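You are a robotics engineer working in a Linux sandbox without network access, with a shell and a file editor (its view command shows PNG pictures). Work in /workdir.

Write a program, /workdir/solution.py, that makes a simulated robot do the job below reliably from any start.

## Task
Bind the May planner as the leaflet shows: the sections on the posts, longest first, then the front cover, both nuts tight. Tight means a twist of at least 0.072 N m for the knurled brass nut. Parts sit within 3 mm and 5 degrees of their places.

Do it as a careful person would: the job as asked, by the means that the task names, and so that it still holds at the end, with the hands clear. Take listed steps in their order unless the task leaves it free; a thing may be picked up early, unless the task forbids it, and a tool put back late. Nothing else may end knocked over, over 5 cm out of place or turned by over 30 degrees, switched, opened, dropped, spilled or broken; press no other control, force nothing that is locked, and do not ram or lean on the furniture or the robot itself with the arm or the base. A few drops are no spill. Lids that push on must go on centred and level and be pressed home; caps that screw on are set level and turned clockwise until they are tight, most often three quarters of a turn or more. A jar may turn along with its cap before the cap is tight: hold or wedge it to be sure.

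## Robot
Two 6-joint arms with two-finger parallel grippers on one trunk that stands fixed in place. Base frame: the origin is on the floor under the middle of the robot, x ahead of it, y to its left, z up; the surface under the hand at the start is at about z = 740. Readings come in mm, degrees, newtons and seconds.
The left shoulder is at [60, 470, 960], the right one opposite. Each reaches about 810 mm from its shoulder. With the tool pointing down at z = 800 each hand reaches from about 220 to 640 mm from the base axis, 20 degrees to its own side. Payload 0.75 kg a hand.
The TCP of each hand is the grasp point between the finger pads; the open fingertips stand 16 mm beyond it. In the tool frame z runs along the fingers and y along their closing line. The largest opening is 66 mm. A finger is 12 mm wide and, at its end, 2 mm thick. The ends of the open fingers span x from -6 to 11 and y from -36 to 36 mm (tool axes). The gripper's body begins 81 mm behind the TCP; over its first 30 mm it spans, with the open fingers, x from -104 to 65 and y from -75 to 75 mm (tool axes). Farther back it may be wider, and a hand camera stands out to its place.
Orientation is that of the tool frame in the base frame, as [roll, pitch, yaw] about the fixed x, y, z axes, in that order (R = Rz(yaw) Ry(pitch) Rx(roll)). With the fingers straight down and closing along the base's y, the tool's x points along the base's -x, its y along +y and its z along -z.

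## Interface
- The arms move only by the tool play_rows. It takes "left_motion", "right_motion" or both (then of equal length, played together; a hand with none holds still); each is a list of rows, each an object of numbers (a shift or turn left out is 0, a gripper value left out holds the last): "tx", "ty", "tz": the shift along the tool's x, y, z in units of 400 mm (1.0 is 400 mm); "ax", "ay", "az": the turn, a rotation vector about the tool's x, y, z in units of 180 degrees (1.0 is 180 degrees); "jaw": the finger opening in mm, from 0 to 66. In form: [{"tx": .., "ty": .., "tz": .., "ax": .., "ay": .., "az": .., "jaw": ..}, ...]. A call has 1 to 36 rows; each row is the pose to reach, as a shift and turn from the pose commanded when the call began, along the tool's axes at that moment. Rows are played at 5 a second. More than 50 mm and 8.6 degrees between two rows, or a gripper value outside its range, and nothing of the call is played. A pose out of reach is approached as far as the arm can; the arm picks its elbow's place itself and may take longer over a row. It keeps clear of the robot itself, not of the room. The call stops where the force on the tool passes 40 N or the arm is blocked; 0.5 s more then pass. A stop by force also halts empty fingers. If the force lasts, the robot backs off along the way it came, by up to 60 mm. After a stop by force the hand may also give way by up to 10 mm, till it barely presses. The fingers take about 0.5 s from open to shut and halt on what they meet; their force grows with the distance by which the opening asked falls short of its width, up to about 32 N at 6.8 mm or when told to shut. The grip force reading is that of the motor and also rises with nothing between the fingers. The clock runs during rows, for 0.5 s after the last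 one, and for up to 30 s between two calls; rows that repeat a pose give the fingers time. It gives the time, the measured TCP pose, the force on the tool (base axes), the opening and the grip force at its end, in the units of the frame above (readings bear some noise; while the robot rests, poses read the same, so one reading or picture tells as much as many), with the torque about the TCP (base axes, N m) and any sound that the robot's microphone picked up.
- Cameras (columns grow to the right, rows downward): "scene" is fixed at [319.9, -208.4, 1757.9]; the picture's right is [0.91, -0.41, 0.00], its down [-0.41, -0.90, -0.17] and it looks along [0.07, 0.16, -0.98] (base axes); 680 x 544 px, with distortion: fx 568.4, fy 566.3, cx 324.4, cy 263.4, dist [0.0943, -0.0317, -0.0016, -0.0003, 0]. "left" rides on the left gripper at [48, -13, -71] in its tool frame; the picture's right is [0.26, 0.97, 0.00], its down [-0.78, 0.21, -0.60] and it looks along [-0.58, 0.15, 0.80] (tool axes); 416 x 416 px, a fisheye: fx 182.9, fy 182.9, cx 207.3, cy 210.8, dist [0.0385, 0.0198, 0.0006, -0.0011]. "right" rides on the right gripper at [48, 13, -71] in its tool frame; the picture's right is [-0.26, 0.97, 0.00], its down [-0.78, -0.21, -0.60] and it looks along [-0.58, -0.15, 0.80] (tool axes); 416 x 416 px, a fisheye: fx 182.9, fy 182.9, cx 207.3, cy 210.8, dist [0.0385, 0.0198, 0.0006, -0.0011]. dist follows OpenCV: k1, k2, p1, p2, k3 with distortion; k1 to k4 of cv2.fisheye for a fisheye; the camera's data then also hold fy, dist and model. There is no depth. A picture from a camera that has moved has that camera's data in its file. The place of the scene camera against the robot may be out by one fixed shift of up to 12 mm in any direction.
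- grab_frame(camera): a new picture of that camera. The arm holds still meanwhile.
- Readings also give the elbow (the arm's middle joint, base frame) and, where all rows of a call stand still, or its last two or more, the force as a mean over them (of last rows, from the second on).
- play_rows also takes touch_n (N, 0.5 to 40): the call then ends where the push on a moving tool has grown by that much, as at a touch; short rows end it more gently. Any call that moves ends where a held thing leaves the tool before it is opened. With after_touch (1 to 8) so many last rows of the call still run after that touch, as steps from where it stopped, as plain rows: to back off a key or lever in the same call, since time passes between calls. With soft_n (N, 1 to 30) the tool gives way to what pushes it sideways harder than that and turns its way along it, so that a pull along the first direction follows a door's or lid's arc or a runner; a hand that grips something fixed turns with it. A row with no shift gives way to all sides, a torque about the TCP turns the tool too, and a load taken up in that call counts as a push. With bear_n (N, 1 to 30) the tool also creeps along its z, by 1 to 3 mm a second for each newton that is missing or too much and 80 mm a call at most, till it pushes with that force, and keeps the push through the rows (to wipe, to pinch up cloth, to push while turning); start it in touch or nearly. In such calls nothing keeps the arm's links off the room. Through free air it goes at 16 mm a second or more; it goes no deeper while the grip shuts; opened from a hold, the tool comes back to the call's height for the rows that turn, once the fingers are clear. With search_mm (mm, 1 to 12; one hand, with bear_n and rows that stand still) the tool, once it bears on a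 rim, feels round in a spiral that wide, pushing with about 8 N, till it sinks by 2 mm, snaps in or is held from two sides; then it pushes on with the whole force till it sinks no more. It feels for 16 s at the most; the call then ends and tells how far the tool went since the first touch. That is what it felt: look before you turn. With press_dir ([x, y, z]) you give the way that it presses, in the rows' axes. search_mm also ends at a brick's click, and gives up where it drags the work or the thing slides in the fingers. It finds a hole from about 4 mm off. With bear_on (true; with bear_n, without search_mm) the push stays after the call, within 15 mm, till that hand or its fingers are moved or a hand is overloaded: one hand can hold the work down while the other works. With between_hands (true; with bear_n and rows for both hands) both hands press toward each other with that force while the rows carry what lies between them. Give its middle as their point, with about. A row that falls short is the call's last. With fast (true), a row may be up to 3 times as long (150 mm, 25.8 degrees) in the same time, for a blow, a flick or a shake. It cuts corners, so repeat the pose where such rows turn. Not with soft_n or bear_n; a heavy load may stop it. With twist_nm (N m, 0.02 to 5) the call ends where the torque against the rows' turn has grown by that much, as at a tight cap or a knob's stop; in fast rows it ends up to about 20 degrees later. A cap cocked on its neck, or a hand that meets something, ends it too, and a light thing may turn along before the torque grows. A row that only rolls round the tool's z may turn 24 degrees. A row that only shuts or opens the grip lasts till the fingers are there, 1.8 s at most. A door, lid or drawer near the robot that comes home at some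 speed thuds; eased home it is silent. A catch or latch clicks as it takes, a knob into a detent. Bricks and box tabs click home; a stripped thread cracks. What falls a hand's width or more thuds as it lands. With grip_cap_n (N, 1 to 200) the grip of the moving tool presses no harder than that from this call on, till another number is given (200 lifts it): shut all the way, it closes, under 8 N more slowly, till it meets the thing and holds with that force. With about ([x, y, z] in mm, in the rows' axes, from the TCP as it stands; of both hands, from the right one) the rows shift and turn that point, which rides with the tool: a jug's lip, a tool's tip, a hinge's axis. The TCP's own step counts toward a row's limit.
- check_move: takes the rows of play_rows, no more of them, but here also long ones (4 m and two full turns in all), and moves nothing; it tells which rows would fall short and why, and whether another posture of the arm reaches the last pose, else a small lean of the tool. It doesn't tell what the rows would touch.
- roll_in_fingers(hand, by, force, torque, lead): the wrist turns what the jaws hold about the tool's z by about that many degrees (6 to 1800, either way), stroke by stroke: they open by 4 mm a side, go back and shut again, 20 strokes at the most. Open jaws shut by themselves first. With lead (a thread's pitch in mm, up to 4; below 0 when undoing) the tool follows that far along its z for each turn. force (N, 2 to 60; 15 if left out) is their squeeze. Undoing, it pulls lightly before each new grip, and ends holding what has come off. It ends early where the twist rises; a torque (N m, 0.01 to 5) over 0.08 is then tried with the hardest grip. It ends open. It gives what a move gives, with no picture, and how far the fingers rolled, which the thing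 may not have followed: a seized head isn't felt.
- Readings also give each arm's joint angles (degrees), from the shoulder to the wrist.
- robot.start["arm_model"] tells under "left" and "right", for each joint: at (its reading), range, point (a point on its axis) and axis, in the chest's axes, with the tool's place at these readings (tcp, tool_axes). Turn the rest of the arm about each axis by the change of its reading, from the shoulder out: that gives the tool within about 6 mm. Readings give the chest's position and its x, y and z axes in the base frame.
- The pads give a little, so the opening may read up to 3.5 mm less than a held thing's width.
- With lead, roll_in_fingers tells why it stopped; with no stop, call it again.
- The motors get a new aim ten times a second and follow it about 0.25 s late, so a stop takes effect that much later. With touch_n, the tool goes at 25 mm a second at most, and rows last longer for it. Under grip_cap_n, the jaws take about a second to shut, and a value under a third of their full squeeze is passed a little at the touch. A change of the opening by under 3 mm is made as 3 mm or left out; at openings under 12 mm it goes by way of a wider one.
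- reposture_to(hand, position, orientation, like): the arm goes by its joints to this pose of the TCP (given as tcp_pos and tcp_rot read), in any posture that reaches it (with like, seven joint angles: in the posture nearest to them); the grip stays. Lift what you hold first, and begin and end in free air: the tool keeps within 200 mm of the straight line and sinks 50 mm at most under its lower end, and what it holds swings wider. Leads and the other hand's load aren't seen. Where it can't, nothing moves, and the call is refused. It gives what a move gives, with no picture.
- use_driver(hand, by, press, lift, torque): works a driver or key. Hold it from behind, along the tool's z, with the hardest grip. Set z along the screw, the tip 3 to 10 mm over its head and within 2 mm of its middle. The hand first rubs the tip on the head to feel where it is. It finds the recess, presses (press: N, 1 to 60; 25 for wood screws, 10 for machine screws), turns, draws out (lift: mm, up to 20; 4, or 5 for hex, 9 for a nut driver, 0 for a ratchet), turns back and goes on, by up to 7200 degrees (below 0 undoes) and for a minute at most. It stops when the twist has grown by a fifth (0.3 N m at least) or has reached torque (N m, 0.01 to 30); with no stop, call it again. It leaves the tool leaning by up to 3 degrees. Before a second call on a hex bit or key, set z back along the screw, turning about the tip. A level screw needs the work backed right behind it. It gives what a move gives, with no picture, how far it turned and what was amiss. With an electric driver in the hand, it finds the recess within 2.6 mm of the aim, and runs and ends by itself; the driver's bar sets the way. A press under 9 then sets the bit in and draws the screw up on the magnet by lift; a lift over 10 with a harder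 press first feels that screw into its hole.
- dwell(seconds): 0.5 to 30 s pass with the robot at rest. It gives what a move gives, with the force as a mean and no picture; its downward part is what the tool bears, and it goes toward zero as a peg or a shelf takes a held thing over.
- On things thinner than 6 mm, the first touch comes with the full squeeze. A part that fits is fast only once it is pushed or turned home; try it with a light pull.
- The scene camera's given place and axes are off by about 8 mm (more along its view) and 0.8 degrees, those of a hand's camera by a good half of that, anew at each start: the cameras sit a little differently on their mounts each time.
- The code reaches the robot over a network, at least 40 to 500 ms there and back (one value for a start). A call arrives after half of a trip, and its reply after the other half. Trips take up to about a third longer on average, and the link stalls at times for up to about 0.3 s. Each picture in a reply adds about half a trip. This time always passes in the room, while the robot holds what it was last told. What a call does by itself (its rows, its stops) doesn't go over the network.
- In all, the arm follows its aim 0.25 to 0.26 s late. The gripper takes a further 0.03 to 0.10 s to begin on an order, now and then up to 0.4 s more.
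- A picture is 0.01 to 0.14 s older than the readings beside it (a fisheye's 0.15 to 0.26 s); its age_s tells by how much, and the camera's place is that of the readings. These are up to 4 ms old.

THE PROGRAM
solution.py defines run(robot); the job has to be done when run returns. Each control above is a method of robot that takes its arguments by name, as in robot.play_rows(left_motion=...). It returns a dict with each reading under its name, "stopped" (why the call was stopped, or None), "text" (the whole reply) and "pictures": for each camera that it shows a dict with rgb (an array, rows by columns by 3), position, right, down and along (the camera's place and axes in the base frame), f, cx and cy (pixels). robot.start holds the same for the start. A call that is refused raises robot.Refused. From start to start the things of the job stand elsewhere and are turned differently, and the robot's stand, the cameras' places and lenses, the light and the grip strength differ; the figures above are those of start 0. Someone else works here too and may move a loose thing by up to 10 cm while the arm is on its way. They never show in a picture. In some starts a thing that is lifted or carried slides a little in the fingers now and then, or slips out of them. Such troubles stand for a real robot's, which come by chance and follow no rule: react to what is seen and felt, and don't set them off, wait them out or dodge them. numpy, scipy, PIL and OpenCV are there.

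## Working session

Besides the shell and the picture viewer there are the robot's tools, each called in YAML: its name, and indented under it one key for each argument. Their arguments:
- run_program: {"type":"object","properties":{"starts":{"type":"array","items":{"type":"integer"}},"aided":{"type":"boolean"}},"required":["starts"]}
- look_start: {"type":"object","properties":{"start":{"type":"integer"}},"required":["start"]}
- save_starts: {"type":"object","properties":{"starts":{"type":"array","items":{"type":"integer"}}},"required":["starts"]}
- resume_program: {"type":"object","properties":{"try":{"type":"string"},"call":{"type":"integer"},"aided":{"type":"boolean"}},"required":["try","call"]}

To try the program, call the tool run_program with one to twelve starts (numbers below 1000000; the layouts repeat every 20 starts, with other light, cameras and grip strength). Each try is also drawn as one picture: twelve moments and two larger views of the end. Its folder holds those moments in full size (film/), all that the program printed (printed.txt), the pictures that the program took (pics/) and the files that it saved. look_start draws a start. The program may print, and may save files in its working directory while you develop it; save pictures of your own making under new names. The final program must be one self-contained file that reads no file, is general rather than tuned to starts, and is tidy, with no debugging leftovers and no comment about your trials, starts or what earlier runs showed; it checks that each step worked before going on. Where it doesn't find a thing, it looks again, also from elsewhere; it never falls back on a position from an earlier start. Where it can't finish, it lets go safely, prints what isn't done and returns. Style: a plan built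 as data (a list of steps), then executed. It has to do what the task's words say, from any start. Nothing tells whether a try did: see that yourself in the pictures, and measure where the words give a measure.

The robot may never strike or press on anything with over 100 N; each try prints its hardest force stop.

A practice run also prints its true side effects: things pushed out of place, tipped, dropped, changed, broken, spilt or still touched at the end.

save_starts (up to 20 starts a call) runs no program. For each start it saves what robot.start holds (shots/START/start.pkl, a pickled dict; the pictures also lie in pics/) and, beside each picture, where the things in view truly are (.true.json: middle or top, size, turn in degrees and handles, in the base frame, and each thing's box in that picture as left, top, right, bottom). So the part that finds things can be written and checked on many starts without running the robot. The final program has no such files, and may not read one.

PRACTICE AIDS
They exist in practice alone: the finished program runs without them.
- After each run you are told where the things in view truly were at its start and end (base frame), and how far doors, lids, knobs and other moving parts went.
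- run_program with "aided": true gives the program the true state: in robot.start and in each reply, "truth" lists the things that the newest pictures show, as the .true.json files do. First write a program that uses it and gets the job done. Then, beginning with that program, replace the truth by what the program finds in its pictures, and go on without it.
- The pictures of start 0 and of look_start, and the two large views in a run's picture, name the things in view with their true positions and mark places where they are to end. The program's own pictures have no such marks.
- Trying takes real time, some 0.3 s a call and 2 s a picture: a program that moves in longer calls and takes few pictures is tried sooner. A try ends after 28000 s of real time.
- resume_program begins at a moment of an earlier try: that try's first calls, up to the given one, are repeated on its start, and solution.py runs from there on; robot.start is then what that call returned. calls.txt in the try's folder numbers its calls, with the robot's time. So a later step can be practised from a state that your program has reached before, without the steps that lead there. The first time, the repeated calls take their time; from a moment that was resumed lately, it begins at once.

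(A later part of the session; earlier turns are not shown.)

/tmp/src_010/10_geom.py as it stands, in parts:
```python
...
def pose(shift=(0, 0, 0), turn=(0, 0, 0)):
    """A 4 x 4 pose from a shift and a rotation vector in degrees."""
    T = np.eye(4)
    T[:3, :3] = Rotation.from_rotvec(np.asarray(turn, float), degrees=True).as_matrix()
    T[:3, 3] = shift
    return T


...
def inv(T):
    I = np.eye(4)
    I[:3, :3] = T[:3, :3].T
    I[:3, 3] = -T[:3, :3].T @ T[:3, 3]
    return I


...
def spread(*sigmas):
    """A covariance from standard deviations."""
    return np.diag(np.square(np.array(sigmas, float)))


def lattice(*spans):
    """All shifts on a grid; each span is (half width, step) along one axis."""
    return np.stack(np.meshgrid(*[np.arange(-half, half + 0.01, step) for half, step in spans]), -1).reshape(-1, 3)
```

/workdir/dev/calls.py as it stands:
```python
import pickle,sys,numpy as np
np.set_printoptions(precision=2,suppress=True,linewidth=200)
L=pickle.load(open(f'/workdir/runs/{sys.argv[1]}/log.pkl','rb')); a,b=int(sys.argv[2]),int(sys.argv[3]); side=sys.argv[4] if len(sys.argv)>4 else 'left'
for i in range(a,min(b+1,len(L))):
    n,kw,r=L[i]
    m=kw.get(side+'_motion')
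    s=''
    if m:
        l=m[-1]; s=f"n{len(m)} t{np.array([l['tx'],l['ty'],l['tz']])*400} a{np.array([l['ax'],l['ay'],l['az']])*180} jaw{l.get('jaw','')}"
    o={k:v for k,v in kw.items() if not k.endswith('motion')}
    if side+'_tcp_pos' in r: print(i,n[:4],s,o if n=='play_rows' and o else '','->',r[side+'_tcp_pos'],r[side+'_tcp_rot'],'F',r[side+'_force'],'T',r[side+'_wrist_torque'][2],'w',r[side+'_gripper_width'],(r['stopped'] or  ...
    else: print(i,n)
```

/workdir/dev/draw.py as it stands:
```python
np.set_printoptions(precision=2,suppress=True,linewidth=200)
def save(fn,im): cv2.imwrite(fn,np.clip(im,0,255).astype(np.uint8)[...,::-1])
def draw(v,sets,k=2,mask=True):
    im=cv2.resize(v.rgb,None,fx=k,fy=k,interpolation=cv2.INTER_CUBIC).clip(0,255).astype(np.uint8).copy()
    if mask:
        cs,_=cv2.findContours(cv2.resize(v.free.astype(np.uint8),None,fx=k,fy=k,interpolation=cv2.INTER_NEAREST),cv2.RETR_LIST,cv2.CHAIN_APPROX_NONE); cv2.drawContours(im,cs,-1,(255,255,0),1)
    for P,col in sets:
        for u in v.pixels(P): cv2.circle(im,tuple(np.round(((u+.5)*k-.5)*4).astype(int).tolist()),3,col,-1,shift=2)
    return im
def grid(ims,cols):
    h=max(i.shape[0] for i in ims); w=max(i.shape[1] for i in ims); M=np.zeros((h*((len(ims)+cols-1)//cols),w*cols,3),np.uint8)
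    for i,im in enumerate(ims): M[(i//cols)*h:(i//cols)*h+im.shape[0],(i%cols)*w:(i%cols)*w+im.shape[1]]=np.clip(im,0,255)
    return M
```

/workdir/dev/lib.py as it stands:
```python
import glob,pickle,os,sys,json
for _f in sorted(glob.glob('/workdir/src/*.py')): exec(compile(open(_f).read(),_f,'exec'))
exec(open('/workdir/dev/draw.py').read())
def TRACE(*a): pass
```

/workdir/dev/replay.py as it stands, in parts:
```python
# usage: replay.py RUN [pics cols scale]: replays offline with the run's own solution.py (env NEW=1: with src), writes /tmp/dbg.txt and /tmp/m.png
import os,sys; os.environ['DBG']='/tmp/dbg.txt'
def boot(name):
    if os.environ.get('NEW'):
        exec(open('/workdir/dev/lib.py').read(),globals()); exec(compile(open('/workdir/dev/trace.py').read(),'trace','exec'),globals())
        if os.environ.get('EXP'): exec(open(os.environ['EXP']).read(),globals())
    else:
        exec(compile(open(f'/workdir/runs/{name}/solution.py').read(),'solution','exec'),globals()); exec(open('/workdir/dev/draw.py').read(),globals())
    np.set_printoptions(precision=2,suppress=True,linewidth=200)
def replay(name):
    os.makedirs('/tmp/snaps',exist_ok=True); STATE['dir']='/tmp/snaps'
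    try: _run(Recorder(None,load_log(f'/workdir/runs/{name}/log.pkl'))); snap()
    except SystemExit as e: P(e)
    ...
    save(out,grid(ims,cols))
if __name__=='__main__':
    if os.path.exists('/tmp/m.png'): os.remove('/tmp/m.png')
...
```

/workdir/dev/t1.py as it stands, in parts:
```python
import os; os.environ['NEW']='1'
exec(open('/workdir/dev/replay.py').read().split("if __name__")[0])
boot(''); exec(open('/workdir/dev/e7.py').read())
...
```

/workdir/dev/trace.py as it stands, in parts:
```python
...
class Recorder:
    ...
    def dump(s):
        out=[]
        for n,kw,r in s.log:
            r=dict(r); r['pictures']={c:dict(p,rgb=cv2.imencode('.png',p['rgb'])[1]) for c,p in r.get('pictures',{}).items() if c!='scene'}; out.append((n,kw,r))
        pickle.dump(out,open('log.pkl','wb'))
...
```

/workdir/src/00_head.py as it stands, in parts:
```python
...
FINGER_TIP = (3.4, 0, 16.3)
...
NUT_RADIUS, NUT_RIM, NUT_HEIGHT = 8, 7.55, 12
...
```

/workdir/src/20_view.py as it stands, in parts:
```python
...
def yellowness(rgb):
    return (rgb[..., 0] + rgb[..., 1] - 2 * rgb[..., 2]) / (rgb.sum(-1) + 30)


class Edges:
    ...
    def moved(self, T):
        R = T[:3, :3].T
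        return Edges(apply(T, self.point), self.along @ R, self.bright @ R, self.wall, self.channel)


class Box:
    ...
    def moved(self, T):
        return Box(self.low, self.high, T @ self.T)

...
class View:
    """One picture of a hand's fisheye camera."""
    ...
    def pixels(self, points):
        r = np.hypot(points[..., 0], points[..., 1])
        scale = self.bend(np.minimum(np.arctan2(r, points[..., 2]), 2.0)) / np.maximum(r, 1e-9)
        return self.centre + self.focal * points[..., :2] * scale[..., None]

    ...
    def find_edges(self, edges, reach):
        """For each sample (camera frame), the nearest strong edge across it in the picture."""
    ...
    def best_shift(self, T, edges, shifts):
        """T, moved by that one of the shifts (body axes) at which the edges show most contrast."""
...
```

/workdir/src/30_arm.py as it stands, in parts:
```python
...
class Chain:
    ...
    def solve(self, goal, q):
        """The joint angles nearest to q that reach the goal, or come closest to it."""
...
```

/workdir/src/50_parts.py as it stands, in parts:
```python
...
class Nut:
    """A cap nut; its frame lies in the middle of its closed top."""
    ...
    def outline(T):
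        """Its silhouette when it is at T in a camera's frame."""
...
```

View /tmp/m2.png

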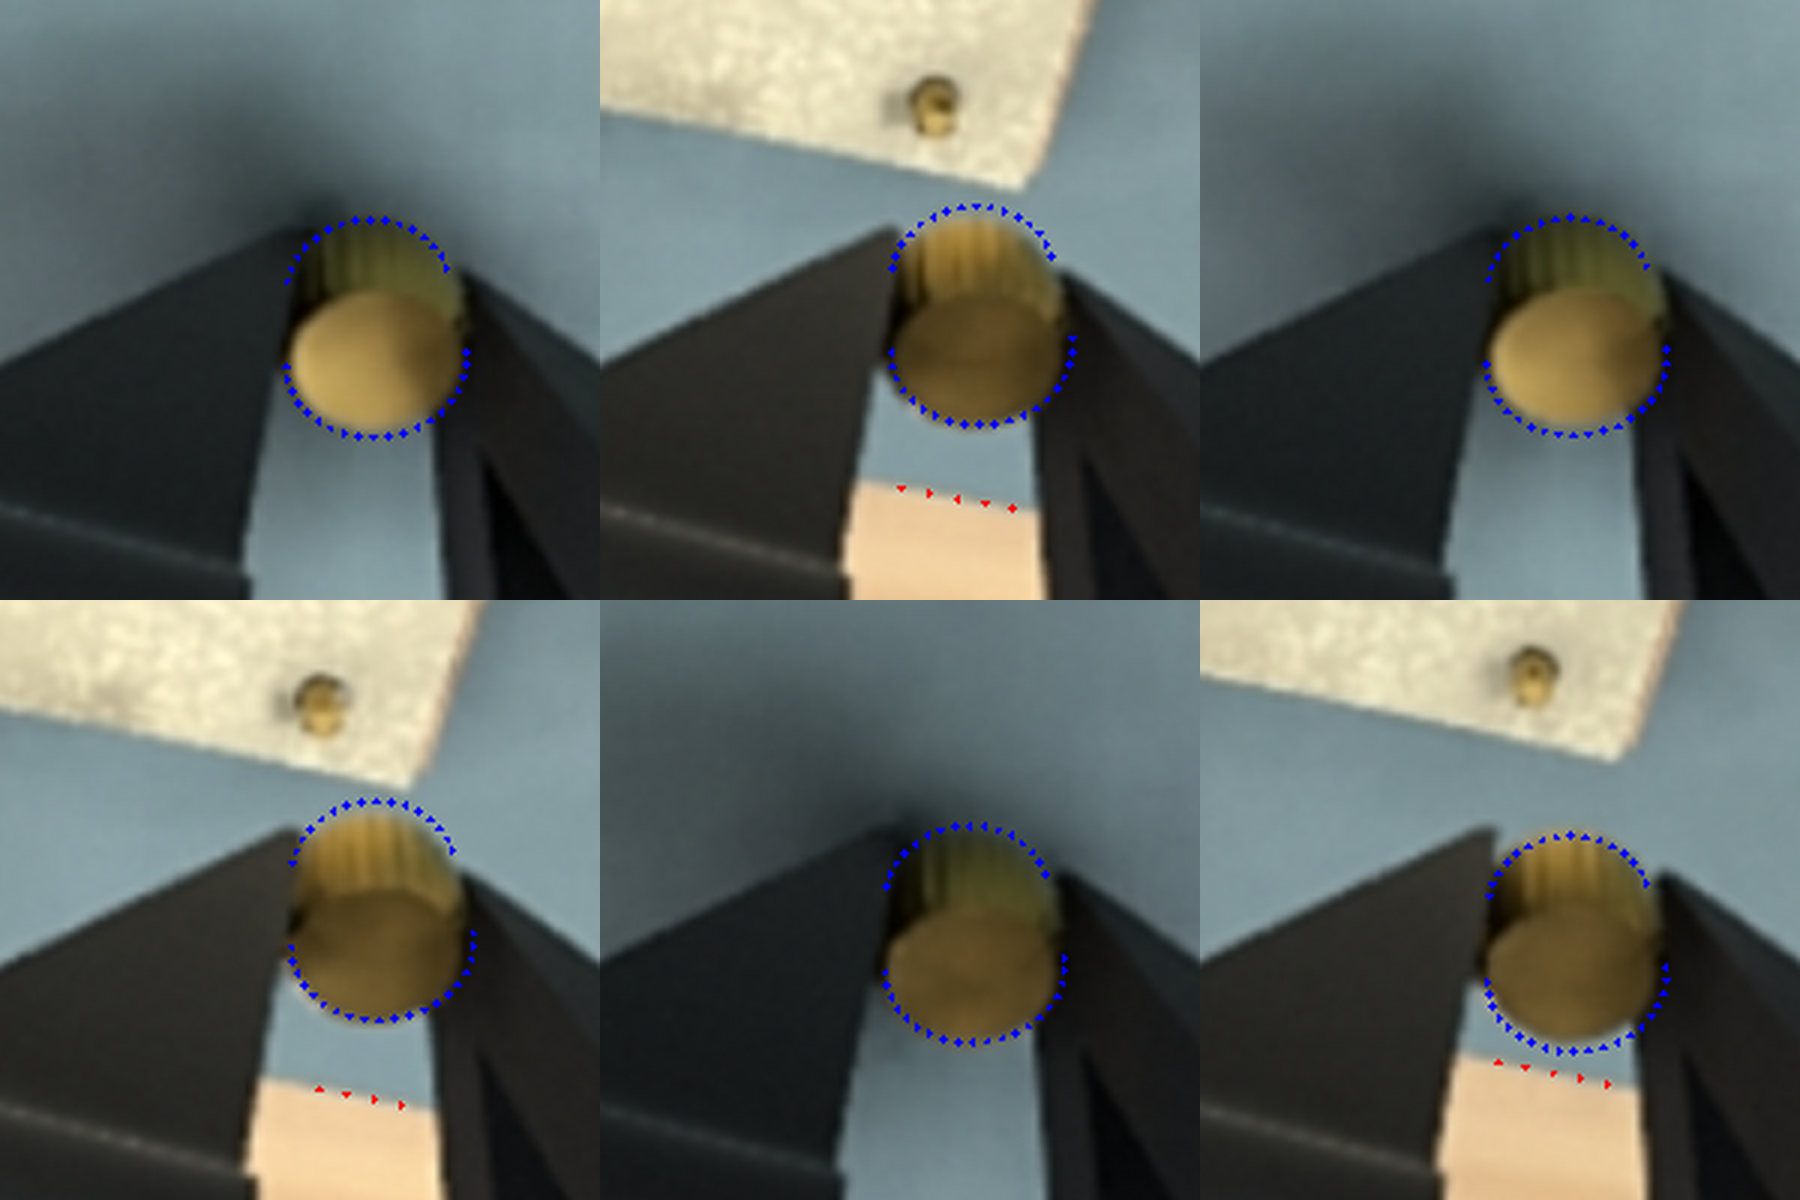

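```bash
cd /workdir; python - <<'E'
import pickle,glob
for f in sorted(glob.glob('runs/*/log.pkl')):
    try: L=pickle.load(open(f,'rb'))
    except Exception as e: continue
    for i,e in enumerate(L):
        if len(e)==3 and isinstance(e[2],dict) and e[2].get('stopped'): print(f,i,str(e[2]['stopped'])[:260])
E
grep -n "learn_sag\|lose_aim" src/*.py
```

```text
runs/010_start0/log.pkl 77 stopped in row 3 (right hand): the held thing left the tool; the commanded pose is now the measured one
runs/011_start0/log.pkl 86 stopped in row 1 (right hand): the held thing left the tool; the commanded pose is now the measured one
runs/011_start0/log.pkl 112 stopped in row 1 (right hand): the force on the tool passed its limit at 42 N (the readings are from after the stop); the commanded pose is now the measured one
runs/012_start0/log.pkl 56 stopped in row 5 (left hand): the held thing left the tool; the commanded pose is now the measured one
runs/016_start0/log.pkl 161 stopped in row 1 (left hand): the force on the tool passed its limit at 43 N (the readings are from after the stop); the commanded pose is now the measured one
runs/017_start0/log.pkl 116 stopped in row 15 (left hand): the held thing left the tool; the commanded pose is now the measured one
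runs/018_start0/log.pkl 102 stopped in row 9 (left hand): the torque grew by the amount asked; the commanded pose is now the measured one
runs/019_start7/log.pkl 504 stopped in row 7 (left hand): the torque grew by the amount asked; the commanded pose is now the measured one
src/30_arm.py:93:    def learn_sag(self):
src/30_arm.py:97:    def lose_aim(self):
src/30_arm.py:175:            arm.learn_sag()
src/30_arm.py:189:                arm.lose_aim()
```

```bash
cd /workdir; python dev/calls.py 018_start0 100 108 | cut -c1-200; echo; python dev/calls.py 012_start0 55 61| cut -c1-200; echo;  python dev/calls.py 017_start0 115 120| cut -c1-200; echo; python dev/calls.py 019_start1 164 178 right | cut -c1-200; python - <<'E'
import pickle
L=pickle.load(open('/workdir/runs/019_start7/log.pkl','rb'))
print(L[504][2]['text']); print(list(L[504][2].keys()))
E
```

```text
100 play n2 t[ 1.01 -0.11 -0.  ] a[ 0.03  0.29 -0.01] jaw  -> [463.3, 158.7, 811.1] [-177.1, 1.0, -85.4] F [-0.5, -0.4, 0.0] T -0.03 w 30.4 
101 play n6 t[0. 0. 0.] a[0. 0. 0.] jaw8.0 {'grip_cap_n': 15} -> [462.8, 157.9, 810.5] [-177.3, 0.7, -85.4] F [-0.7, -0.1, -0.8] T 0.04 w 14.4 
102 play n15 t[0. 0. 0.] a[  0.   -0.  -90.5] jaw {'twist_nm': 0.08} -> [462.7, 156.9, 810.6] [177.7, 1.5, 136.1] F [0.9, 0.5, -1.5] T -0.15 w 14.6 stopped in row 9 (left hand): the torque grew by the
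103 grab_frame
104 play n6 t[0. 0. 0.] a[0. 0. 0.] jaw30.0  -> [462.8, 156.8, 810.7] [177.7, 1.5, 136.7] F [-1.0, 0.6, -0.5] T -0.04 w 30.4 
105 play n8 t[0. 0. 0.] a[   0.     -0.   -138.41] jaw  -> [462.7, 157.3, 810.3] [-177.3, 0.3, -84.8] F [0.3, -0.5, -0.2] T -0.02 w 30.4 
106 play n3 t[-1.45  0.12 -0.01] a[-0.03 -0.42  0.02] jaw  -> [463.6, 158.1, 810.4] [-177.1, 0.6, -84.8] F [0.4, -0.5, -1.2] T -0.04 w 30.4 
107 play n2 t[-0.7   1.05 -0.  ] a[-0.3  -0.2   0.01] jaw  -> [462.1, 158.4, 810.4] [-177.4, 0.7, -84.8] F [0.4, -0.2, 0.8] T 0.01 w 30.4 
108 play n6 t[0. 0. 0.] a[0. 0. 0.] jaw8.0 {'grip_cap_n': 15} -> [462.0, 159.8, 810.6] [-177.6, 1.1, -84.8] F [-0.4, 1.3, -0.4] T -0.06 w 14.6 

55 play n3 t[  7.35  -5.04 -20.97] a[1.02 0.41 0.15] jaw  -> [355.3, 259.6, 782.1] [-179.8, -16.1, -94.1] F [0.4, -0.8, -2.1] T 0.0 w 54.0 
56 play n6 t[ 14.89  -1.72 -50.28] a[ 0.18 -0.01  0.01] jaw  -> [357.0, 259.5, 834.3] [-179.2, -16.0, -94.4] F [-0.4, -0.3, -1.5] T -0.02 w 45.1 stopped in row 5 (left hand): the held thing left the t
57 play n6 t[0. 0. 0.] a[0. 0. 0.] jaw66.0  -> [357.1, 259.9, 834.4] [-179.1, -15.9, -94.6] F [0.7, -0.4, -0.3] T -0.01 w 65.9 
58 play n11 t[ -49.93  -42.64 -115.53] a[ 2.23  6.39 -0.43] jaw  -> [399.6, 336.1, 924.9] [-178.2, -22.4, -93.9] F [0.1, -0.8, -1.3] T 0.01 w 65.9 
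59 play   -> [400.0, 336.1, 925.4] [-178.1, -22.4, -93.9] F [1.0, -0.6, -1.9] T -0.01 w 65.9 
60 play   -> [400.5, 336.1, 925.7] [-178.0, -22.4, -93.9] F [0.0, -0.6, -1.1] T 0.01 w 65.9 
61 play n5 t[-1.65  2.68 13.62] a[-2.19 -0.49 -0.46] jaw66.0  -> [399.5, 335.2, 919.4] [-179.3, -22.3, -93.5] F [-2.0, 1.0, -0.2] T -0.03 w 65.9 

115 play n6 t[0. 0. 0.] a[0. 0. 0.] jaw8.0 {'grip_cap_n': 10} -> [463.0, 158.1, 814.5] [-178.1, 3.5, -75.6] F [-2.0, 1.9, -0.1] T 0.02 w 15.5 
116 play n17 t[0. 0. 0.] a[  0.     0.   -69.93] jaw  -> [472.0, 161.4, 816.1] [-176.7, -2.6, 5.4] F [1.4, -0.1, -0.8] T 0.01 w 7.8 stopped in row 15 (left hand): the held thing left the tool; the com
117 play n6 t[0. 0. 0.] a[0. 0. 0.] jaw66.0  -> [472.4, 161.8, 816.0] [-176.8, -2.6, 5.5] F [0.6, -1.1, 0.1] T 0.02 w 65.9 

164 play n6 t[0. 0. 0.] a[0. 0. 0.] jaw66.0  -> [457.8, -8.8, 806.3] [179.8, -17.7, 89.3] F [-0.3, -1.0, 0.5] T 0.03 w 66.1 
165 play n6 t[ 14.63   1.33 -31.14] a[-1.3   0.33 -0.89] jaw  -> [456.7, -13.3, 815.2] [-179.9, -16.2, 89.3] F [-1.2, -0.8, -1.9] T 0.03 w 66.1 
166 grab_frame
167 play   -> [456.8, -12.9, 816.1] [-180.0, -16.3, 89.4] F [0.5, 0.0, -1.5] T 0.05 w 66.1 
168 play   -> [457.0, -12.5, 816.6] [-180.0, -16.4, 89.4] F [0.0, -0.2, -2.0] T 0.03 w 66.1 
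169 play n6 t[0. 0. 0.] a[0. 0. 0.] jaw66.0  -> [457.0, -12.3, 817.5] [179.9, -16.4, 89.4] F [1.3, 2.3, -1.1] T 0.02 w 66.1 
170 play n3 t[  5.54   0.34 -15.43] a[-0.17  0.2  -0.09] jaw  -> [456.4, -12.4, 830.4] [179.9, -16.4, 89.4] F [0.4, 0.0, -1.1] T 0.0 w 66.1 
171 play n4 t[ 1.54  0.04 -5.23] a[-0. -0.  0.] jaw  -> [455.9, -12.2, 837.4] [179.7, -16.5, 89.5] F [1.6, 0.9, -1.8] T 0.03 w 66.1 
172 play n5 t[0. 0. 0.] a[ 0.    0.   71.75] jaw  -> [456.3, -11.3, 839.4] [-168.6, -12.4, 45.2] F [1.4, 0.7, -0.7] T 0.0 w 66.1 
173 play   -> [456.4, -11.1, 839.8] [-168.5, -12.4, 45.2] F [2.2, 1.4, -1.4] T 0.03 w 66.1 
174 play   -> [456.5, -11.0, 840.2] [-168.5, -12.5, 45.2] F [1.7, 1.0, -1.5] T 0.01 w 66.1 
175 play n6 t[0. 0. 0.] a[0. 0. 0.] jaw66.0  -> [456.3, -10.5, 840.7] [-168.5, -12.5, 45.2] F [1.1, 0.6, -0.1] T 0.04 w 66.1 
176 play n7 t[0. 0. 0.] a[ -0.     0.   114.73] jaw  -> [456.3, -10.5, 840.9] [-168.4, -12.4, 44.6] F [1.5, 2.2, -0.7] T 0.06 w 66.1 
177 play   -> [456.4, -10.5, 841.2] [-168.4, -12.5, 44.6] F [2.4, 1.7, -1.4] T 0.06 w 66.1 
178 grab_frame
clock: 838.1
left_tcp_pos: [471.2, 167.6, 811.8]
left_tcp_rot: [173.2, 2.2, 159.2]
left_force: [-0.2, 0.8, -0.6]
left_wrist_torque: [-0.15, 0.01, -0.09]
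left_gripper_width: 14.3
left_gripper_force: 16.8
left_joint angles: [39.1, 41.3, 0.0, 75.7, -8.0, 63.4, 22.0]
left_elbow: [248.1, 317.1, 1146.0]
right_tcp_pos: [392.4, -290.8, 925.0]
right_tcp_rot: [178.8, -24.6, 88.0]
right_force: [-0.3, 0.3, -0.3]
right_wrist_torque: [-0.01, -0.01, -0.02]
right_gripper_width: 66.0
right_gripper_force: 0.0
right_joint angles: [16.5, 3.8, 0.0, 116.0, 28.6, 54.4, 92.9]
right_elbow: [135.9, -448.0, 1255.1]
left joints allow a turn about the tool's z of: [190.0, -150.0]
chest position: [-0.1, 0.1, 960.0]
chest axes: [[1.0, 0.0, 0.0], [0.0, 1.0, 0.0], [0.0, 0.0, 1.0]]
stopped in row 7 (left hand): the torque grew by the amount asked; the commanded pose is now the measured one
['stopped', 'text', 'clock', 'left_tcp_pos', 'left_tcp_rot', 'left_force', 'left_wrist_torque', 'left_gripper_width', 'left_gripper_force', 'left_joint angles', 'left_elbow', 'right_tcp_pos', 'right_tcp_rot', 'right_force', 'right_wrist_torque', 'right_gripper_width', 'right_gripper_force', 'right_joint angles', 'right_elbow', "left joints allow a turn about the tool's z of", 'chest position', 'chest axes', 'stopped in row 7 (left hand)', 'pictures']
```

```bash
cd /workdir; cat > /tmp/a.py <<'E'
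import os; os.environ['DBG']='/tmp/dbg.txt'
exec(open('/workdir/dev/replay.py').read().split("if __name__")[0])
import sys
name,a,b=sys.argv[1],int(sys.argv[2]),int(sys.argv[3])
boot(name)
op=play
def play(aims,*aa,**k):
    try: op(aims,*aa,**k)
    finally:
        if a<=STATE['calls']<=b:
            for arm in aims: print(STATE['calls'],arm.side,'lead',(arm.aim-arm.read)[:3,3].round(1),'q lead',np.degrees(arm.chain.solve(arm.aim,arm.q)-arm.q).round(2),'sag',np.degrees(arm.sag).round(2),'F',arm.force,'q6 %.0f'%np.degrees(arm.q[5]))
        if STATE['calls']>b: raise SystemExit
replay(name)
E
python /tmp/a.py 019_start7 443 530 | awk 'NR<8 || NR>52' | cut -c1-200; python /tmp/a.py 019_start1 160 176 | cut -c1-200
```

```text
Trying to screw the first nut tight: the nut has shifted in the fingers
Trying to screw the first nut tight: the nut has shifted in the fingers
443 left lead [ 5.5 -9.9 21.5] q lead [ 0.   -2.06 -0.65  0.14 -0.3  -0.2 ] sag [-0.18 -1.15 -0.36 -0.23 -0.06 -0.04] F [ 0.4 -1.4 -2.1] q6 58
444 left lead [ 4.9 -7.1 23.2] q lead [-0.08 -2.17 -0.75  0.08 -0.02 -0.35] sag [-0.18 -1.15 -0.36 -0.23 -0.06 -0.04] F [-0.2 -0.1 -1.1] q6 58
445 left lead [ 3.3 -2.7  8.2] q lead [ 0.02 -0.75 -0.3  -0.03 -0.37 -0.01] sag [-0.27 -1.57 -0.45 -0.07 -0.12 -0.15] F [-1.6  0.7  0.2] q6 36
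447 left lead [ 0.4 -4.   4.6] q lead [ 0.41 -0.54  0.05 -0.28 -0.49  0.47] sag [ 0.27 -1.35 -0.   -0.18 -0.47  0.19] F [-0.1 -0.3  1.2] q6 38
449 left lead [ 0.4 -2.5  4.6] q lead [ 0.21 -0.54  0.04 -0.07 -0.21  0.05] sag [ 0.16 -1.14 -0.25 -0.13 -0.39  0.27] F [-0.5  1.1  0.3] q6 38
495 left lead [5.3 0.3 8.7] q lead [-0.34 -0.87 -0.2  -0.17 -0.2  -0.07] sag [ 0.01 -1.26 -0.19  0.26  0.01 -0.07] F [0.3 0.5 0.2] q6 -135
496 left lead [ 3.4 -0.8  9.5] q lead [-0.13 -0.95 -0.23 -0.08  0.16  0.28] sag [ 0.01 -1.26 -0.19  0.26  0.01 -0.07] F [1.5 0.3 0.4] q6 135
497 left lead [ 3.9 -0.2 10.1] q lead [-0.15 -0.94 -0.36 -0.28  0.35  0.32] sag [ 0.01 -1.26 -0.19  0.26  0.01 -0.07] F [ 2.2 -2.2  1.4] q6 135
498 left lead [ 3.7 -2.4  9.7] q lead [-0.03 -0.94 -0.3  -0.05 -0.09 -0.03] sag [ 0.01 -1.26 -0.19  0.26  0.01 -0.07] F [-0.2  0.3 -0.4] q6 135
499 left lead [ 5.2  1.2 10.4] q lead [-0.36 -0.96 -0.38 -0.29  0.34 -0.27] sag [ 0.01 -1.26 -0.19  0.26  0.01 -0.07] F [ 0.3 -1.2  1.9] q6 -135
500 left lead [ 4.4 -2.   9.8] q lead [-0.09 -0.84 -0.5  -0.12  0.08 -0.16] sag [ 0.01 -1.26 -0.19  0.26  0.01 -0.07] F [ 1.1 -1.   1.8] q6 -135
501 left lead [ 4.6 -1.2  9.6] q lead [-0.15 -0.88 -0.37 -0.19 -0.01  0.45] sag [ 0.01 -1.26 -0.19  0.26  0.01 -0.07] F [-0.3  0.5  0. ] q6 134
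502 left lead [ 4.7 -1.2  9.7] q lead [-0.17 -0.88 -0.38 -0.14 -0.02  0.25] sag [ 0.01 -1.26 -0.19  0.26  0.01 -0.07] F [0.7 0.4 1. ] q6 135
503 left lead [ 5.1 -2.7  9.6] q lead [-0.08 -0.84 -0.44 -0.14 -0.29  0.15] sag [ 0.01 -1.26 -0.19  0.26  0.01 -0.07] F [-2.1  1.5  0. ] q6 135
504 left lead [0. 0. 0.] q lead [-0.  0. -0.  0.  0. -0.] sag [ 0.01 -1.26 -0.19  0.26  0.01 -0.07] F [-0.2  0.8 -0.6] q6 22
505 left lead [0.1 0.2 0. ] q lead [ 0.01 -0.02  0.06 -0.11 -0.05 -0.43] sag [ 0.01 -1.26 -0.19  0.26  0.01 -0.07] F [-0.9 -0.6 -0.8] q6 22
506 left lead [-0.5  0.8 -0.1] q lead [-0.01 -0.01  0.05 -0.07  0.18 -0.25] sag [ 0.01 -1.26 -0.19  0.26  0.01 -0.07] F [ 1.3 -1.5 -0.2] q6 135
507 left lead [2.3 1.3 7.1] q lead [-0.32 -0.89  0.17  0.13  0.01 -0.99] sag [ 0.01 -1.26 -0.19  0.26  0.01 -0.07] F [ 2.9 -2.1 -0.2] q6 135
508 left lead [0.7 0.1 6.5] q lead [-0.05 -0.67 -0.11  0.    0.49 -0.65] sag [-0.07 -0.29 -0.13  0.28  0.11 -0.79] F [ 2.2 -2.2 -1.1] q6 135
509 left lead [ 1.6 -1.5  6.2] q lead [-0.04 -0.68 -0.06  0.17 -0.09 -0.91] sag [-0.07 -0.29 -0.13  0.28  0.11 -0.79] F [ 0.7 -1.6 -1.1] q6 135
510 left lead [ 1.6 -2.   6.1] q lead [-0.04 -0.62 -0.14  0.29 -0.07 -0.94] sag [-0.07 -0.29 -0.13  0.28  0.11 -0.79] F [ 0.2 -0.4 -0.6] q6 135
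511 left lead [ 1.2 -1.7  5.9] q lead [-0.07 -0.66 -0.04  0.36 -0.08 -1.39] sag [-0.07 -0.29 -0.13  0.28  0.11 -0.79] F [ 0.9 -0.8 -1.4] q6 134
512 left lead [ 2.1 -0.7  5.8] q lead [-0.05 -0.6  -0.08 -0.12 -0.04 -0.88] sag [-0.07 -0.29 -0.13  0.28  0.11 -0.79] F [ 0.5 -0.7 -0.4] q6 132
513 left lead [ 1.3 -0.4  5.7] q lead [-0.04 -0.6  -0.07 -0.06  0.16 -1.1 ] sag [-0.07 -0.29 -0.13  0.28  0.11 -0.79] F [ 2.3 -1.6 -0.9] q6 131
514 left lead [ 1.5 -1.1  5.5] q lead [-0.02 -0.51 -0.2   0.03  0.15 -1.32] sag [-0.07 -0.29 -0.13  0.28  0.11 -0.79] F [ 1.9 -1.4 -1. ] q6 129
515 left lead [ 2.3 -1.2  5.8] q lead [-0.03 -0.55 -0.18 -0.09 -0.04 -0.78] sag [-0.07 -0.29 -0.13  0.28  0.11 -0.79] F [-0.3  0.7 -1.3] q6 127
516 left lead [ 1.3 -0.3  5.5] q lead [-0.04 -0.55 -0.14 -0.06  0.25 -1.12] sag [-0.07 -0.29 -0.13  0.28  0.11 -0.79] F [ 1.1 -0.9  0.2] q6 126
517 left lead [ 2.4 -0.2  4.6] q lead [-0.15 -0.48 -0.07 -0.02 -0.15 -1.02] sag [-0.07 -0.29 -0.13  0.28  0.11 -0.79] F [ 0.3 -0.4  0.1] q6 126
Trying to screw the first nut tight: the nut isn't on the post
518 left lead [2.  0.1 4.5] q lead [-0.16 -0.42 -0.16  0.03  0.11 -1.05] sag [-0.07 -0.29 -0.13  0.28  0.11 -0.79] F [ 0.8 -0.7 -0.7] q6 126
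519 left lead [ 4.8 -1.7 11.6] q lead [-0.31 -0.83 -0.9   0.39  0.52 -1.12] sag [-0.07 -0.29 -0.13  0.28  0.11 -0.79] F [-0.2 -0.8 -2.2] q6 126
520 left lead [ 4.4 -1.3 10.8] q lead [-0.32 -0.86 -0.67  0.38  0.33 -1.1 ] sag [-0.07 -0.29 -0.13  0.28  0.11 -0.79] F [ 0.5 -1.3 -0.3] q6 126
521 left lead [ 3.5 -0.9  8.8] q lead [-0.17 -0.7  -0.53  0.03  0.3  -0.9 ] sag [-0.07 -0.26 -0.37  0.23  0.23 -0.9 ] F [ 0.4 -0.5 -1.1] q6 60
522 left lead [4.8 4.4 4. ] q lead [-0.09  0.47 -1.75 -1.18  1.08  0.61] sag [-0.07 -0.26 -0.37  0.23  0.23 -0.9 ] F [ 1.5 -0.2 -0.9] q6 68
523 right lead [3.  1.3 6. ] q lead [ 0.01 -0.61 -0.36  0.21 -0.21 -0.23] sag [-0.11 -0.72 -0.29  0.18 -0.07 -0.29] F [ 1.1 -0.1  0.4] q6 93
524 right lead [4.7 3.6 6.2] q lead [ 0.41 -0.22 -0.98 -0.17 -0.13  0.28] sag [-0.11 -0.72 -0.29  0.18 -0.07 -0.29] F [-1.3 -0.7 -0.2] q6 93
525 left lead [-1.9 -2.1 -2.6] q lead [ 0.24  0.26  0.08  0.26 -0.37 -1.18] sag [ 0.16  1.07 -2.05 -1.33  0.98  0.41] F [-1.3  2.3  0.5] q6 53
527 left lead [-4.4 -0.9 -0.7] q lead [ 0.14 -0.35  0.74  0.84 -0.42 -0.73] sag [-0.01 -0.34  0.38  0.41 -0.47 -0.98] F [-1.2  3.3  0.5] q6 57
529 left lead [1.5 3.8 2.6] q lead [-0.63 -0.65  0.37  0.08 -0.04 -1.68] sag [-0.11 -0.95  1.04  0.69 -0.52 -0.93] F [ 1.8 -1.8 -1.1] q6 44
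Trying to put the blue section on the posts: the blue section doesn't lie on the stack
160 right lead [ 3.9  1.6 10.9] q lead [-0.11 -0.92 -0.18 -0.11 -0.17  0.33] sag [-0.08 -1.22 -0.57 -0.27 -0.03 -0.03] F [ 0.6  1.1 -0.1] q6 130
162 right lead [3.5 1.2 8. ] q lead [-0.13 -0.63 -0.22 -0.08 -0.14  0.19] sag [-0.08 -1.22 -0.57 -0.27 -0.03 -0.03] F [-0.1 -0.2  3.4] q6 130
163 right lead [2.6 0.4 4.7] q lead [-0.13 -0.33 -0.22 -0.04 -0.02  0.12] sag [-0.08 -1.22 -0.57 -0.27 -0.03 -0.03] F [-2.  -1.2  4.2] q6 130
164 right lead [2.6 0.4 4.7] q lead [-0.11 -0.39 -0.09 -0.11 -0.17  0.17] sag [-0.08 -1.22 -0.57 -0.27 -0.03 -0.03] F [-0.3 -1.   0.5] q6 130
165 right lead [ 4.7  9.1 30. ] q lead [ 0.34 -2.17 -1.23 -0.21  0.17  0.33] sag [-0.08 -1.22 -0.57 -0.27 -0.03 -0.03] F [-1.2 -0.8 -1.9] q6 131
Trying to put the purple section on the posts: the purple section doesn't lie on the stack
167 left lead [ 2.5 -0.8  6.1] q lead [ 0.04 -0.72 -0.28  0.19 -0.2  -0.17] sag [ 0.01 -0.79 -0.14  0.45 -0.22 -0.01] F [ 0.4  0.4 -0.1] q6 84
168 left lead [-0.2 -3.2  2.7] q lead [ 0.48 -0.46  0.06  0.18 -0.24  0.18] sag [ 0.01 -0.79 -0.14  0.45 -0.22 -0.01] F [ 1.3 -0.3  0.1] q6 83
169 right lead [ 4.4  8.1 27.7] q lead [ 0.3  -2.01 -1.12 -0.21  0.18  0.33] sag [ 0.09 -1.57 -0.93 -0.06  0.07  0.13] F [ 1.3  2.3 -1.1] q6 131
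170 right lead [ 4.7  8.6 31.2] q lead [ 0.31 -2.11 -1.55 -0.23  0.44  0.36] sag [ 0.09 -1.57 -0.93 -0.06  0.07  0.13] F [ 0.4  0.  -1.1] q6 132
171 right lead [ 5.   8.2 29.6] q lead [ 0.23 -1.77 -1.93 -0.18  0.68  0.37] sag [ 0.09 -1.57 -0.93 -0.06  0.07  0.13] F [ 1.6  0.9 -1.8] q6 132
172 right lead [ 4.6  7.3 27.6] q lead [ 0.26 -1.72 -1.69 -0.38  0.59  0.28] sag [-0.01 -1.17 -1.63 -0.03  0.58  0.17] F [ 1.4  0.7 -0.7] q6 175
173 right lead [ -35.1 -407.5  101.8] q lead [ -50.46  -46.35   58.54   14.23    2.16 -101.01] sag [-0.01 -1.17 -1.63 -0.03  0.58  0.17] F [ 2.2  1.4 -1.4] q6 175
174 right lead [  9.3 -18.6  29.1] q lead [ -3.45  -1.74  -1.88   4.6    6.23 -45.62] sag [-3.   -3.    3.    3.    2.06 -3.  ] F [ 1.7  1.  -1.5] q6 175
```

```bash
cd /workdir; grep -c "nutfit" runs/*/dbg.txt | grep -v ":0"; cat > /tmp/g.py <<'E'
import os; os.environ['DBG']='/tmp/dbg.txt'
exec(open('/workdir/dev/replay.py').read().split("if __name__")[0])
import sys
name=sys.argv[1]
boot(name)
OUT=[]; _T=TRACE
def TRACE(tag,*a):
    if tag=='nutfit':
        arm,view,fit,edges,hid,guess=a
        pic=[r for n,k,r in STATE['robot'].log if n=='grab_frame'][-1]['pictures'][arm.side]
        OUT.append(dict(name=name,n=STATE['pics'],pic=pic,guess=guess,mount=arm.mount,jaw=arm.jaw,board=view.board,T=fit.T))
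    _T(tag,*a)
replay(name)
pickle.dump(OUT,open(f'/workdir/dev/nuts_{name}.pkl','wb')); print(name,len(OUT))
E
for r in $(grep -c "nutfit" runs/*/dbg.txt | grep -v ":0" | cut -d/ -f2); do python /tmp/g.py $r 2>&1 | tail -1; done
```

```text
runs/014_start0/dbg.txt:19
runs/015_start0/dbg.txt:4
runs/016_start0/dbg.txt:4
runs/017_start0/dbg.txt:4
runs/018_start0/dbg.txt:4
runs/019_start7/dbg.txt:22
014_start0 19
015_start0 4
016_start0 4
017_start0 4
018_start0 4
019_start7 22
```

```bash
cd /workdir; cat > dev/t_nut.py <<'E'
exec(open('/workdir/dev/lib.py').read())
D=[d for f in sorted(glob.glob('/workdir/dev/nuts_*.pkl')) for d in pickle.load(open(f,'rb'))]
ims=[]
for d in D:
    if d['jaw']>20: continue
    v=View(d['pic']); g=inv(d['mount'])@pose((2.5,0,FINGER_TIP[2]-NUT_HEIGHT),180*Y)
    sm=cv2.GaussianBlur(v.rgb,(0,0),0.6)
    res=[]
    for ch in (250*yellowness(sm)+20, sm[...,0]+sm[...,1]-2*sm[...,2]+20):
        v.channels['brass']=ch; e=Nut.outline(g)
        s=v.best_shift(g,e,lattice((3,.5),(3,.5),(0,1)))
        for noise in (.7,2/2.05):
            f=v.fit(s,e,spread(1.5,.2,.2,.1,.1,.1),(3,2,2),noise=noise); res.append('%s %d %.2f'%((d['mount']@f.T)[:2,3].round(1),f.used,f.rms))
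        ee=e.moved(f.T); found,normal,hit=v.find_edges(ee,3); r=((found-v.pixels(ee.point))*normal).sum(1); top=e.point[:,2]>-1
        res.append('in %.2f %.2f |'%(np.median(r[hit&top]) if (hit&top).any() else 9,np.median(r[hit&~top]) if (hit&~top).any() else 9))
    print(d['name'],d['n'],*res)
    u=v.pixels(g[:3,3]).astype(int); k=6
    a=draw(v,[(ee.point,(0,0,255))],k,False)[(u[1]-35)*k:(u[1]+20)*k,(u[0]-25)*k:(u[0]+25)*k]
    b=cv2.resize(np.dstack([ch+50]*3),None,fx=k,fy=k,interpolation=cv2.INTER_CUBIC)[(u[1]-35)*k:(u[1]+20)*k,(u[0]-25)*k:(u[0]+25)*k]
    ims.append(np.vstack([a,b]))
save('/tmp/m.png',grid(ims[-14:],7))
E
python dev/t_nut.py
```

```text
014_start0 77 [-0.   0.4] 33 0.81 [0.1 0.3] 36 0.85 in 0.75 0.47 | [0.3 0.5] 28 0.92 [0.4 0.5] 35 1.15 in 1.23 0.54 |
014_start0 78 [0.2 0.4] 28 0.68 [0.3 0.4] 36 1.00 in 0.96 0.29 | [0.4 0. ] 36 0.94 [0.6 0. ] 36 0.91 in 0.88 0.78 |
014_start0 79 [ 1.2 -0. ] 30 0.79 [1.2 0. ] 31 0.82 in 0.04 0.86 | [ 1.2 -0. ] 27 0.92 [ 1.1 -0. ] 33 1.16 in 0.34 1.48 |
014_start0 85 [-0.2  0.4] 32 0.73 [-0.1  0.4] 36 0.91 in 0.67 0.46 | [-0.2  0.5] 23 0.89 [-0.1  0.5] 34 1.30 in 1.65 0.56 |
014_start0 86 [0.  0.1] 25 0.53 [0.2 0.1] 36 1.05 in 1.53 0.40 | [0.2 0. ] 36 1.02 [ 0.4 -0. ] 36 0.91 in 0.97 0.68 |
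014_start0 87 [-0.1  0.1] 24 0.74 [ 0.6 -0. ] 34 1.14 in 0.63 1.27 | [ 1.1 -0.1] 26 0.85 [ 0.9 -0.1] 31 1.09 in 0.39 1.98 |
014_start0 93 [-0.5  0.5] 32 0.84 [-0.3  0.5] 35 0.89 in 0.96 0.61 | [-0.2  0.5] 27 1.00 [-0.   0.4] 34 1.18 in 1.18 1.00 |
014_start0 104 [0.6 0.2] 33 0.83 [0.8 0.2] 36 0.85 in 0.89 0.59 | [1.  0.5] 25 1.00 [1.  0.4] 34 1.21 in 1.26 1.07 |
014_start0 105 [0.9 0.2] 29 0.73 [1.  0.1] 36 0.98 in 1.21 0.42 | [ 1.6 -0.1] 34 0.95 [ 1.2 -0. ] 35 0.86 in 0.75 0.71 |
015_start0 77 [-0.2  0.4] 31 0.77 [-0.1  0.4] 36 0.98 in 1.10 0.42 | [-0.1  0.5] 23 0.81 [-0.   0.5] 35 1.31 in 1.75 0.48 |
015_start0 78 [0.1 0.1] 25 0.54 [0.2 0.1] 36 1.08 in 1.47 0.41 | [0.2 0. ] 36 1.06 [0.4 0. ] 36 0.95 in 1.06 0.68 |
016_start0 77 [1.1 0.2] 33 0.86 [1.3 0.2] 36 0.85 in 0.95 0.41 | [1.4 0.4] 31 1.05 [1.6 0.4] 34 1.09 in 1.13 0.94 |
016_start0 78 [1.2 0.2] 26 0.62 [1.4 0.2] 36 1.08 in 1.51 0.31 | [ 1.5 -0.1] 35 0.89 [ 1.8 -0.1] 35 0.87 in 0.81 0.88 |
017_start0 77 [-0.4  0.1] 36 0.75 [-0.3  0.1] 36 0.74 in 0.59 0.56 | [0.1 0.4] 32 1.01 [-0.   0.4] 35 1.07 in 0.97 1.02 |
017_start0 78 [-0.3  0.1] 25 0.70 [-0.2  0.1] 36 1.08 in 1.45 0.34 | [-0.1  0.1] 36 0.89 [0.1 0. ] 36 0.83 in 0.82 0.66 |
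018_start0 77 [ 2.6 -0.1] 35 0.90 [ 2.6 -0.1] 35 0.92 in 0.02 0.36 | [ 3.1 -0.2] 31 0.79 [ 3.  -0.1] 33 0.90 in 0.58 1.19 |
018_start0 78 [2.4 0.1] 31 0.90 [2.6 0.1] 36 1.01 in 1.36 0.37 | [ 2.6 -0. ] 36 0.97 [ 2.8 -0. ] 36 0.91 in 0.90 0.75 |
019_start7 68 [3.9 0.1] 35 0.73 [3.9 0.1] 36 0.79 in 0.16 0.62 | [3.8 0.5] 35 1.02 [4.  0.5] 36 0.97 in 1.17 0.62 |
019_start7 69 [5.3 0.1] 22 0.43 [5.2 0.2] 33 1.18 in 0.10 2.16 | [ 4.8 -0. ] 34 0.95 [ 4.4 -0. ] 36 0.93 in 0.71 0.90 |
019_start7 73 [4.1 0.1] 34 0.85 [4.2 0.1] 36 0.88 in 0.35 0.60 | [4.2 0.4] 32 1.02 [4.3 0.4] 36 1.07 in 1.39 0.68 |
019_start7 74 [5.8 0.1] 22 0.57 [4.5 0.1] 36 1.30 in 1.94 0.55 | [ 5. -0.] 35 0.96 [ 4.7 -0. ] 36 0.97 in 1.00 0.61 |
019_start7 78 [3.3 0.2] 30 0.94 [2.7 0.2] 36 0.96 in 0.89 0.94 | [2.5 0.4] 35 0.82 [2.6 0.4] 36 0.85 in 0.85 0.52 |
019_start7 79 [2.3 0.5] 24 0.60 [2.4 0.6] 36 1.20 in 1.69 0.63 | [2.6 0.4] 34 0.86 [2.7 0.4] 35 0.89 in 0.93 0.51 |
019_start7 86 [3.6 0.1] 34 0.78 [3.7 0.1] 35 0.83 in 0.29 0.65 | [3.7 0.5] 36 1.06 [3.8 0.4] 36 1.02 in 1.08 0.72 |
019_start7 87 [4.  0.3] 24 0.73 [4.1 0.4] 29 1.02 in 1.69 0.44 | [ 4.2 -0. ] 27 1.02 [4.5 0. ] 36 1.21 in 1.39 0.51 |
019_start7 89 [ 3.9 -0. ] 19 0.64 [3.9 0. ] 24 1.04 in 2.40 0.27 | [4.  0.1] 17 1.07 [ 5.4 -0.2] 30 1.35 in 0.32 2.18 |
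019_start7 95 [3.8 0.2] 34 0.71 [3.9 0.1] 36 0.83 in 0.37 0.62 | [3.9 0.5] 36 1.04 [4.  0.4] 36 1.01 in 1.04 0.69 |
019_start7 96 [3.7 0.4] 26 0.76 [3.9 0.5] 35 1.16 in 1.50 0.51 | [4.  0.4] 35 1.02 [4.1 0.4] 35 0.95 in 1.26 0.56 |
019_start7 98 [3.7 0.4] 22 0.70 [4.1 0.5] 33 1.16 in 1.23 1.00 | [4.6 0.2] 26 0.85 [4.7 0.2] 28 1.01 in 0.42 1.59 |
```

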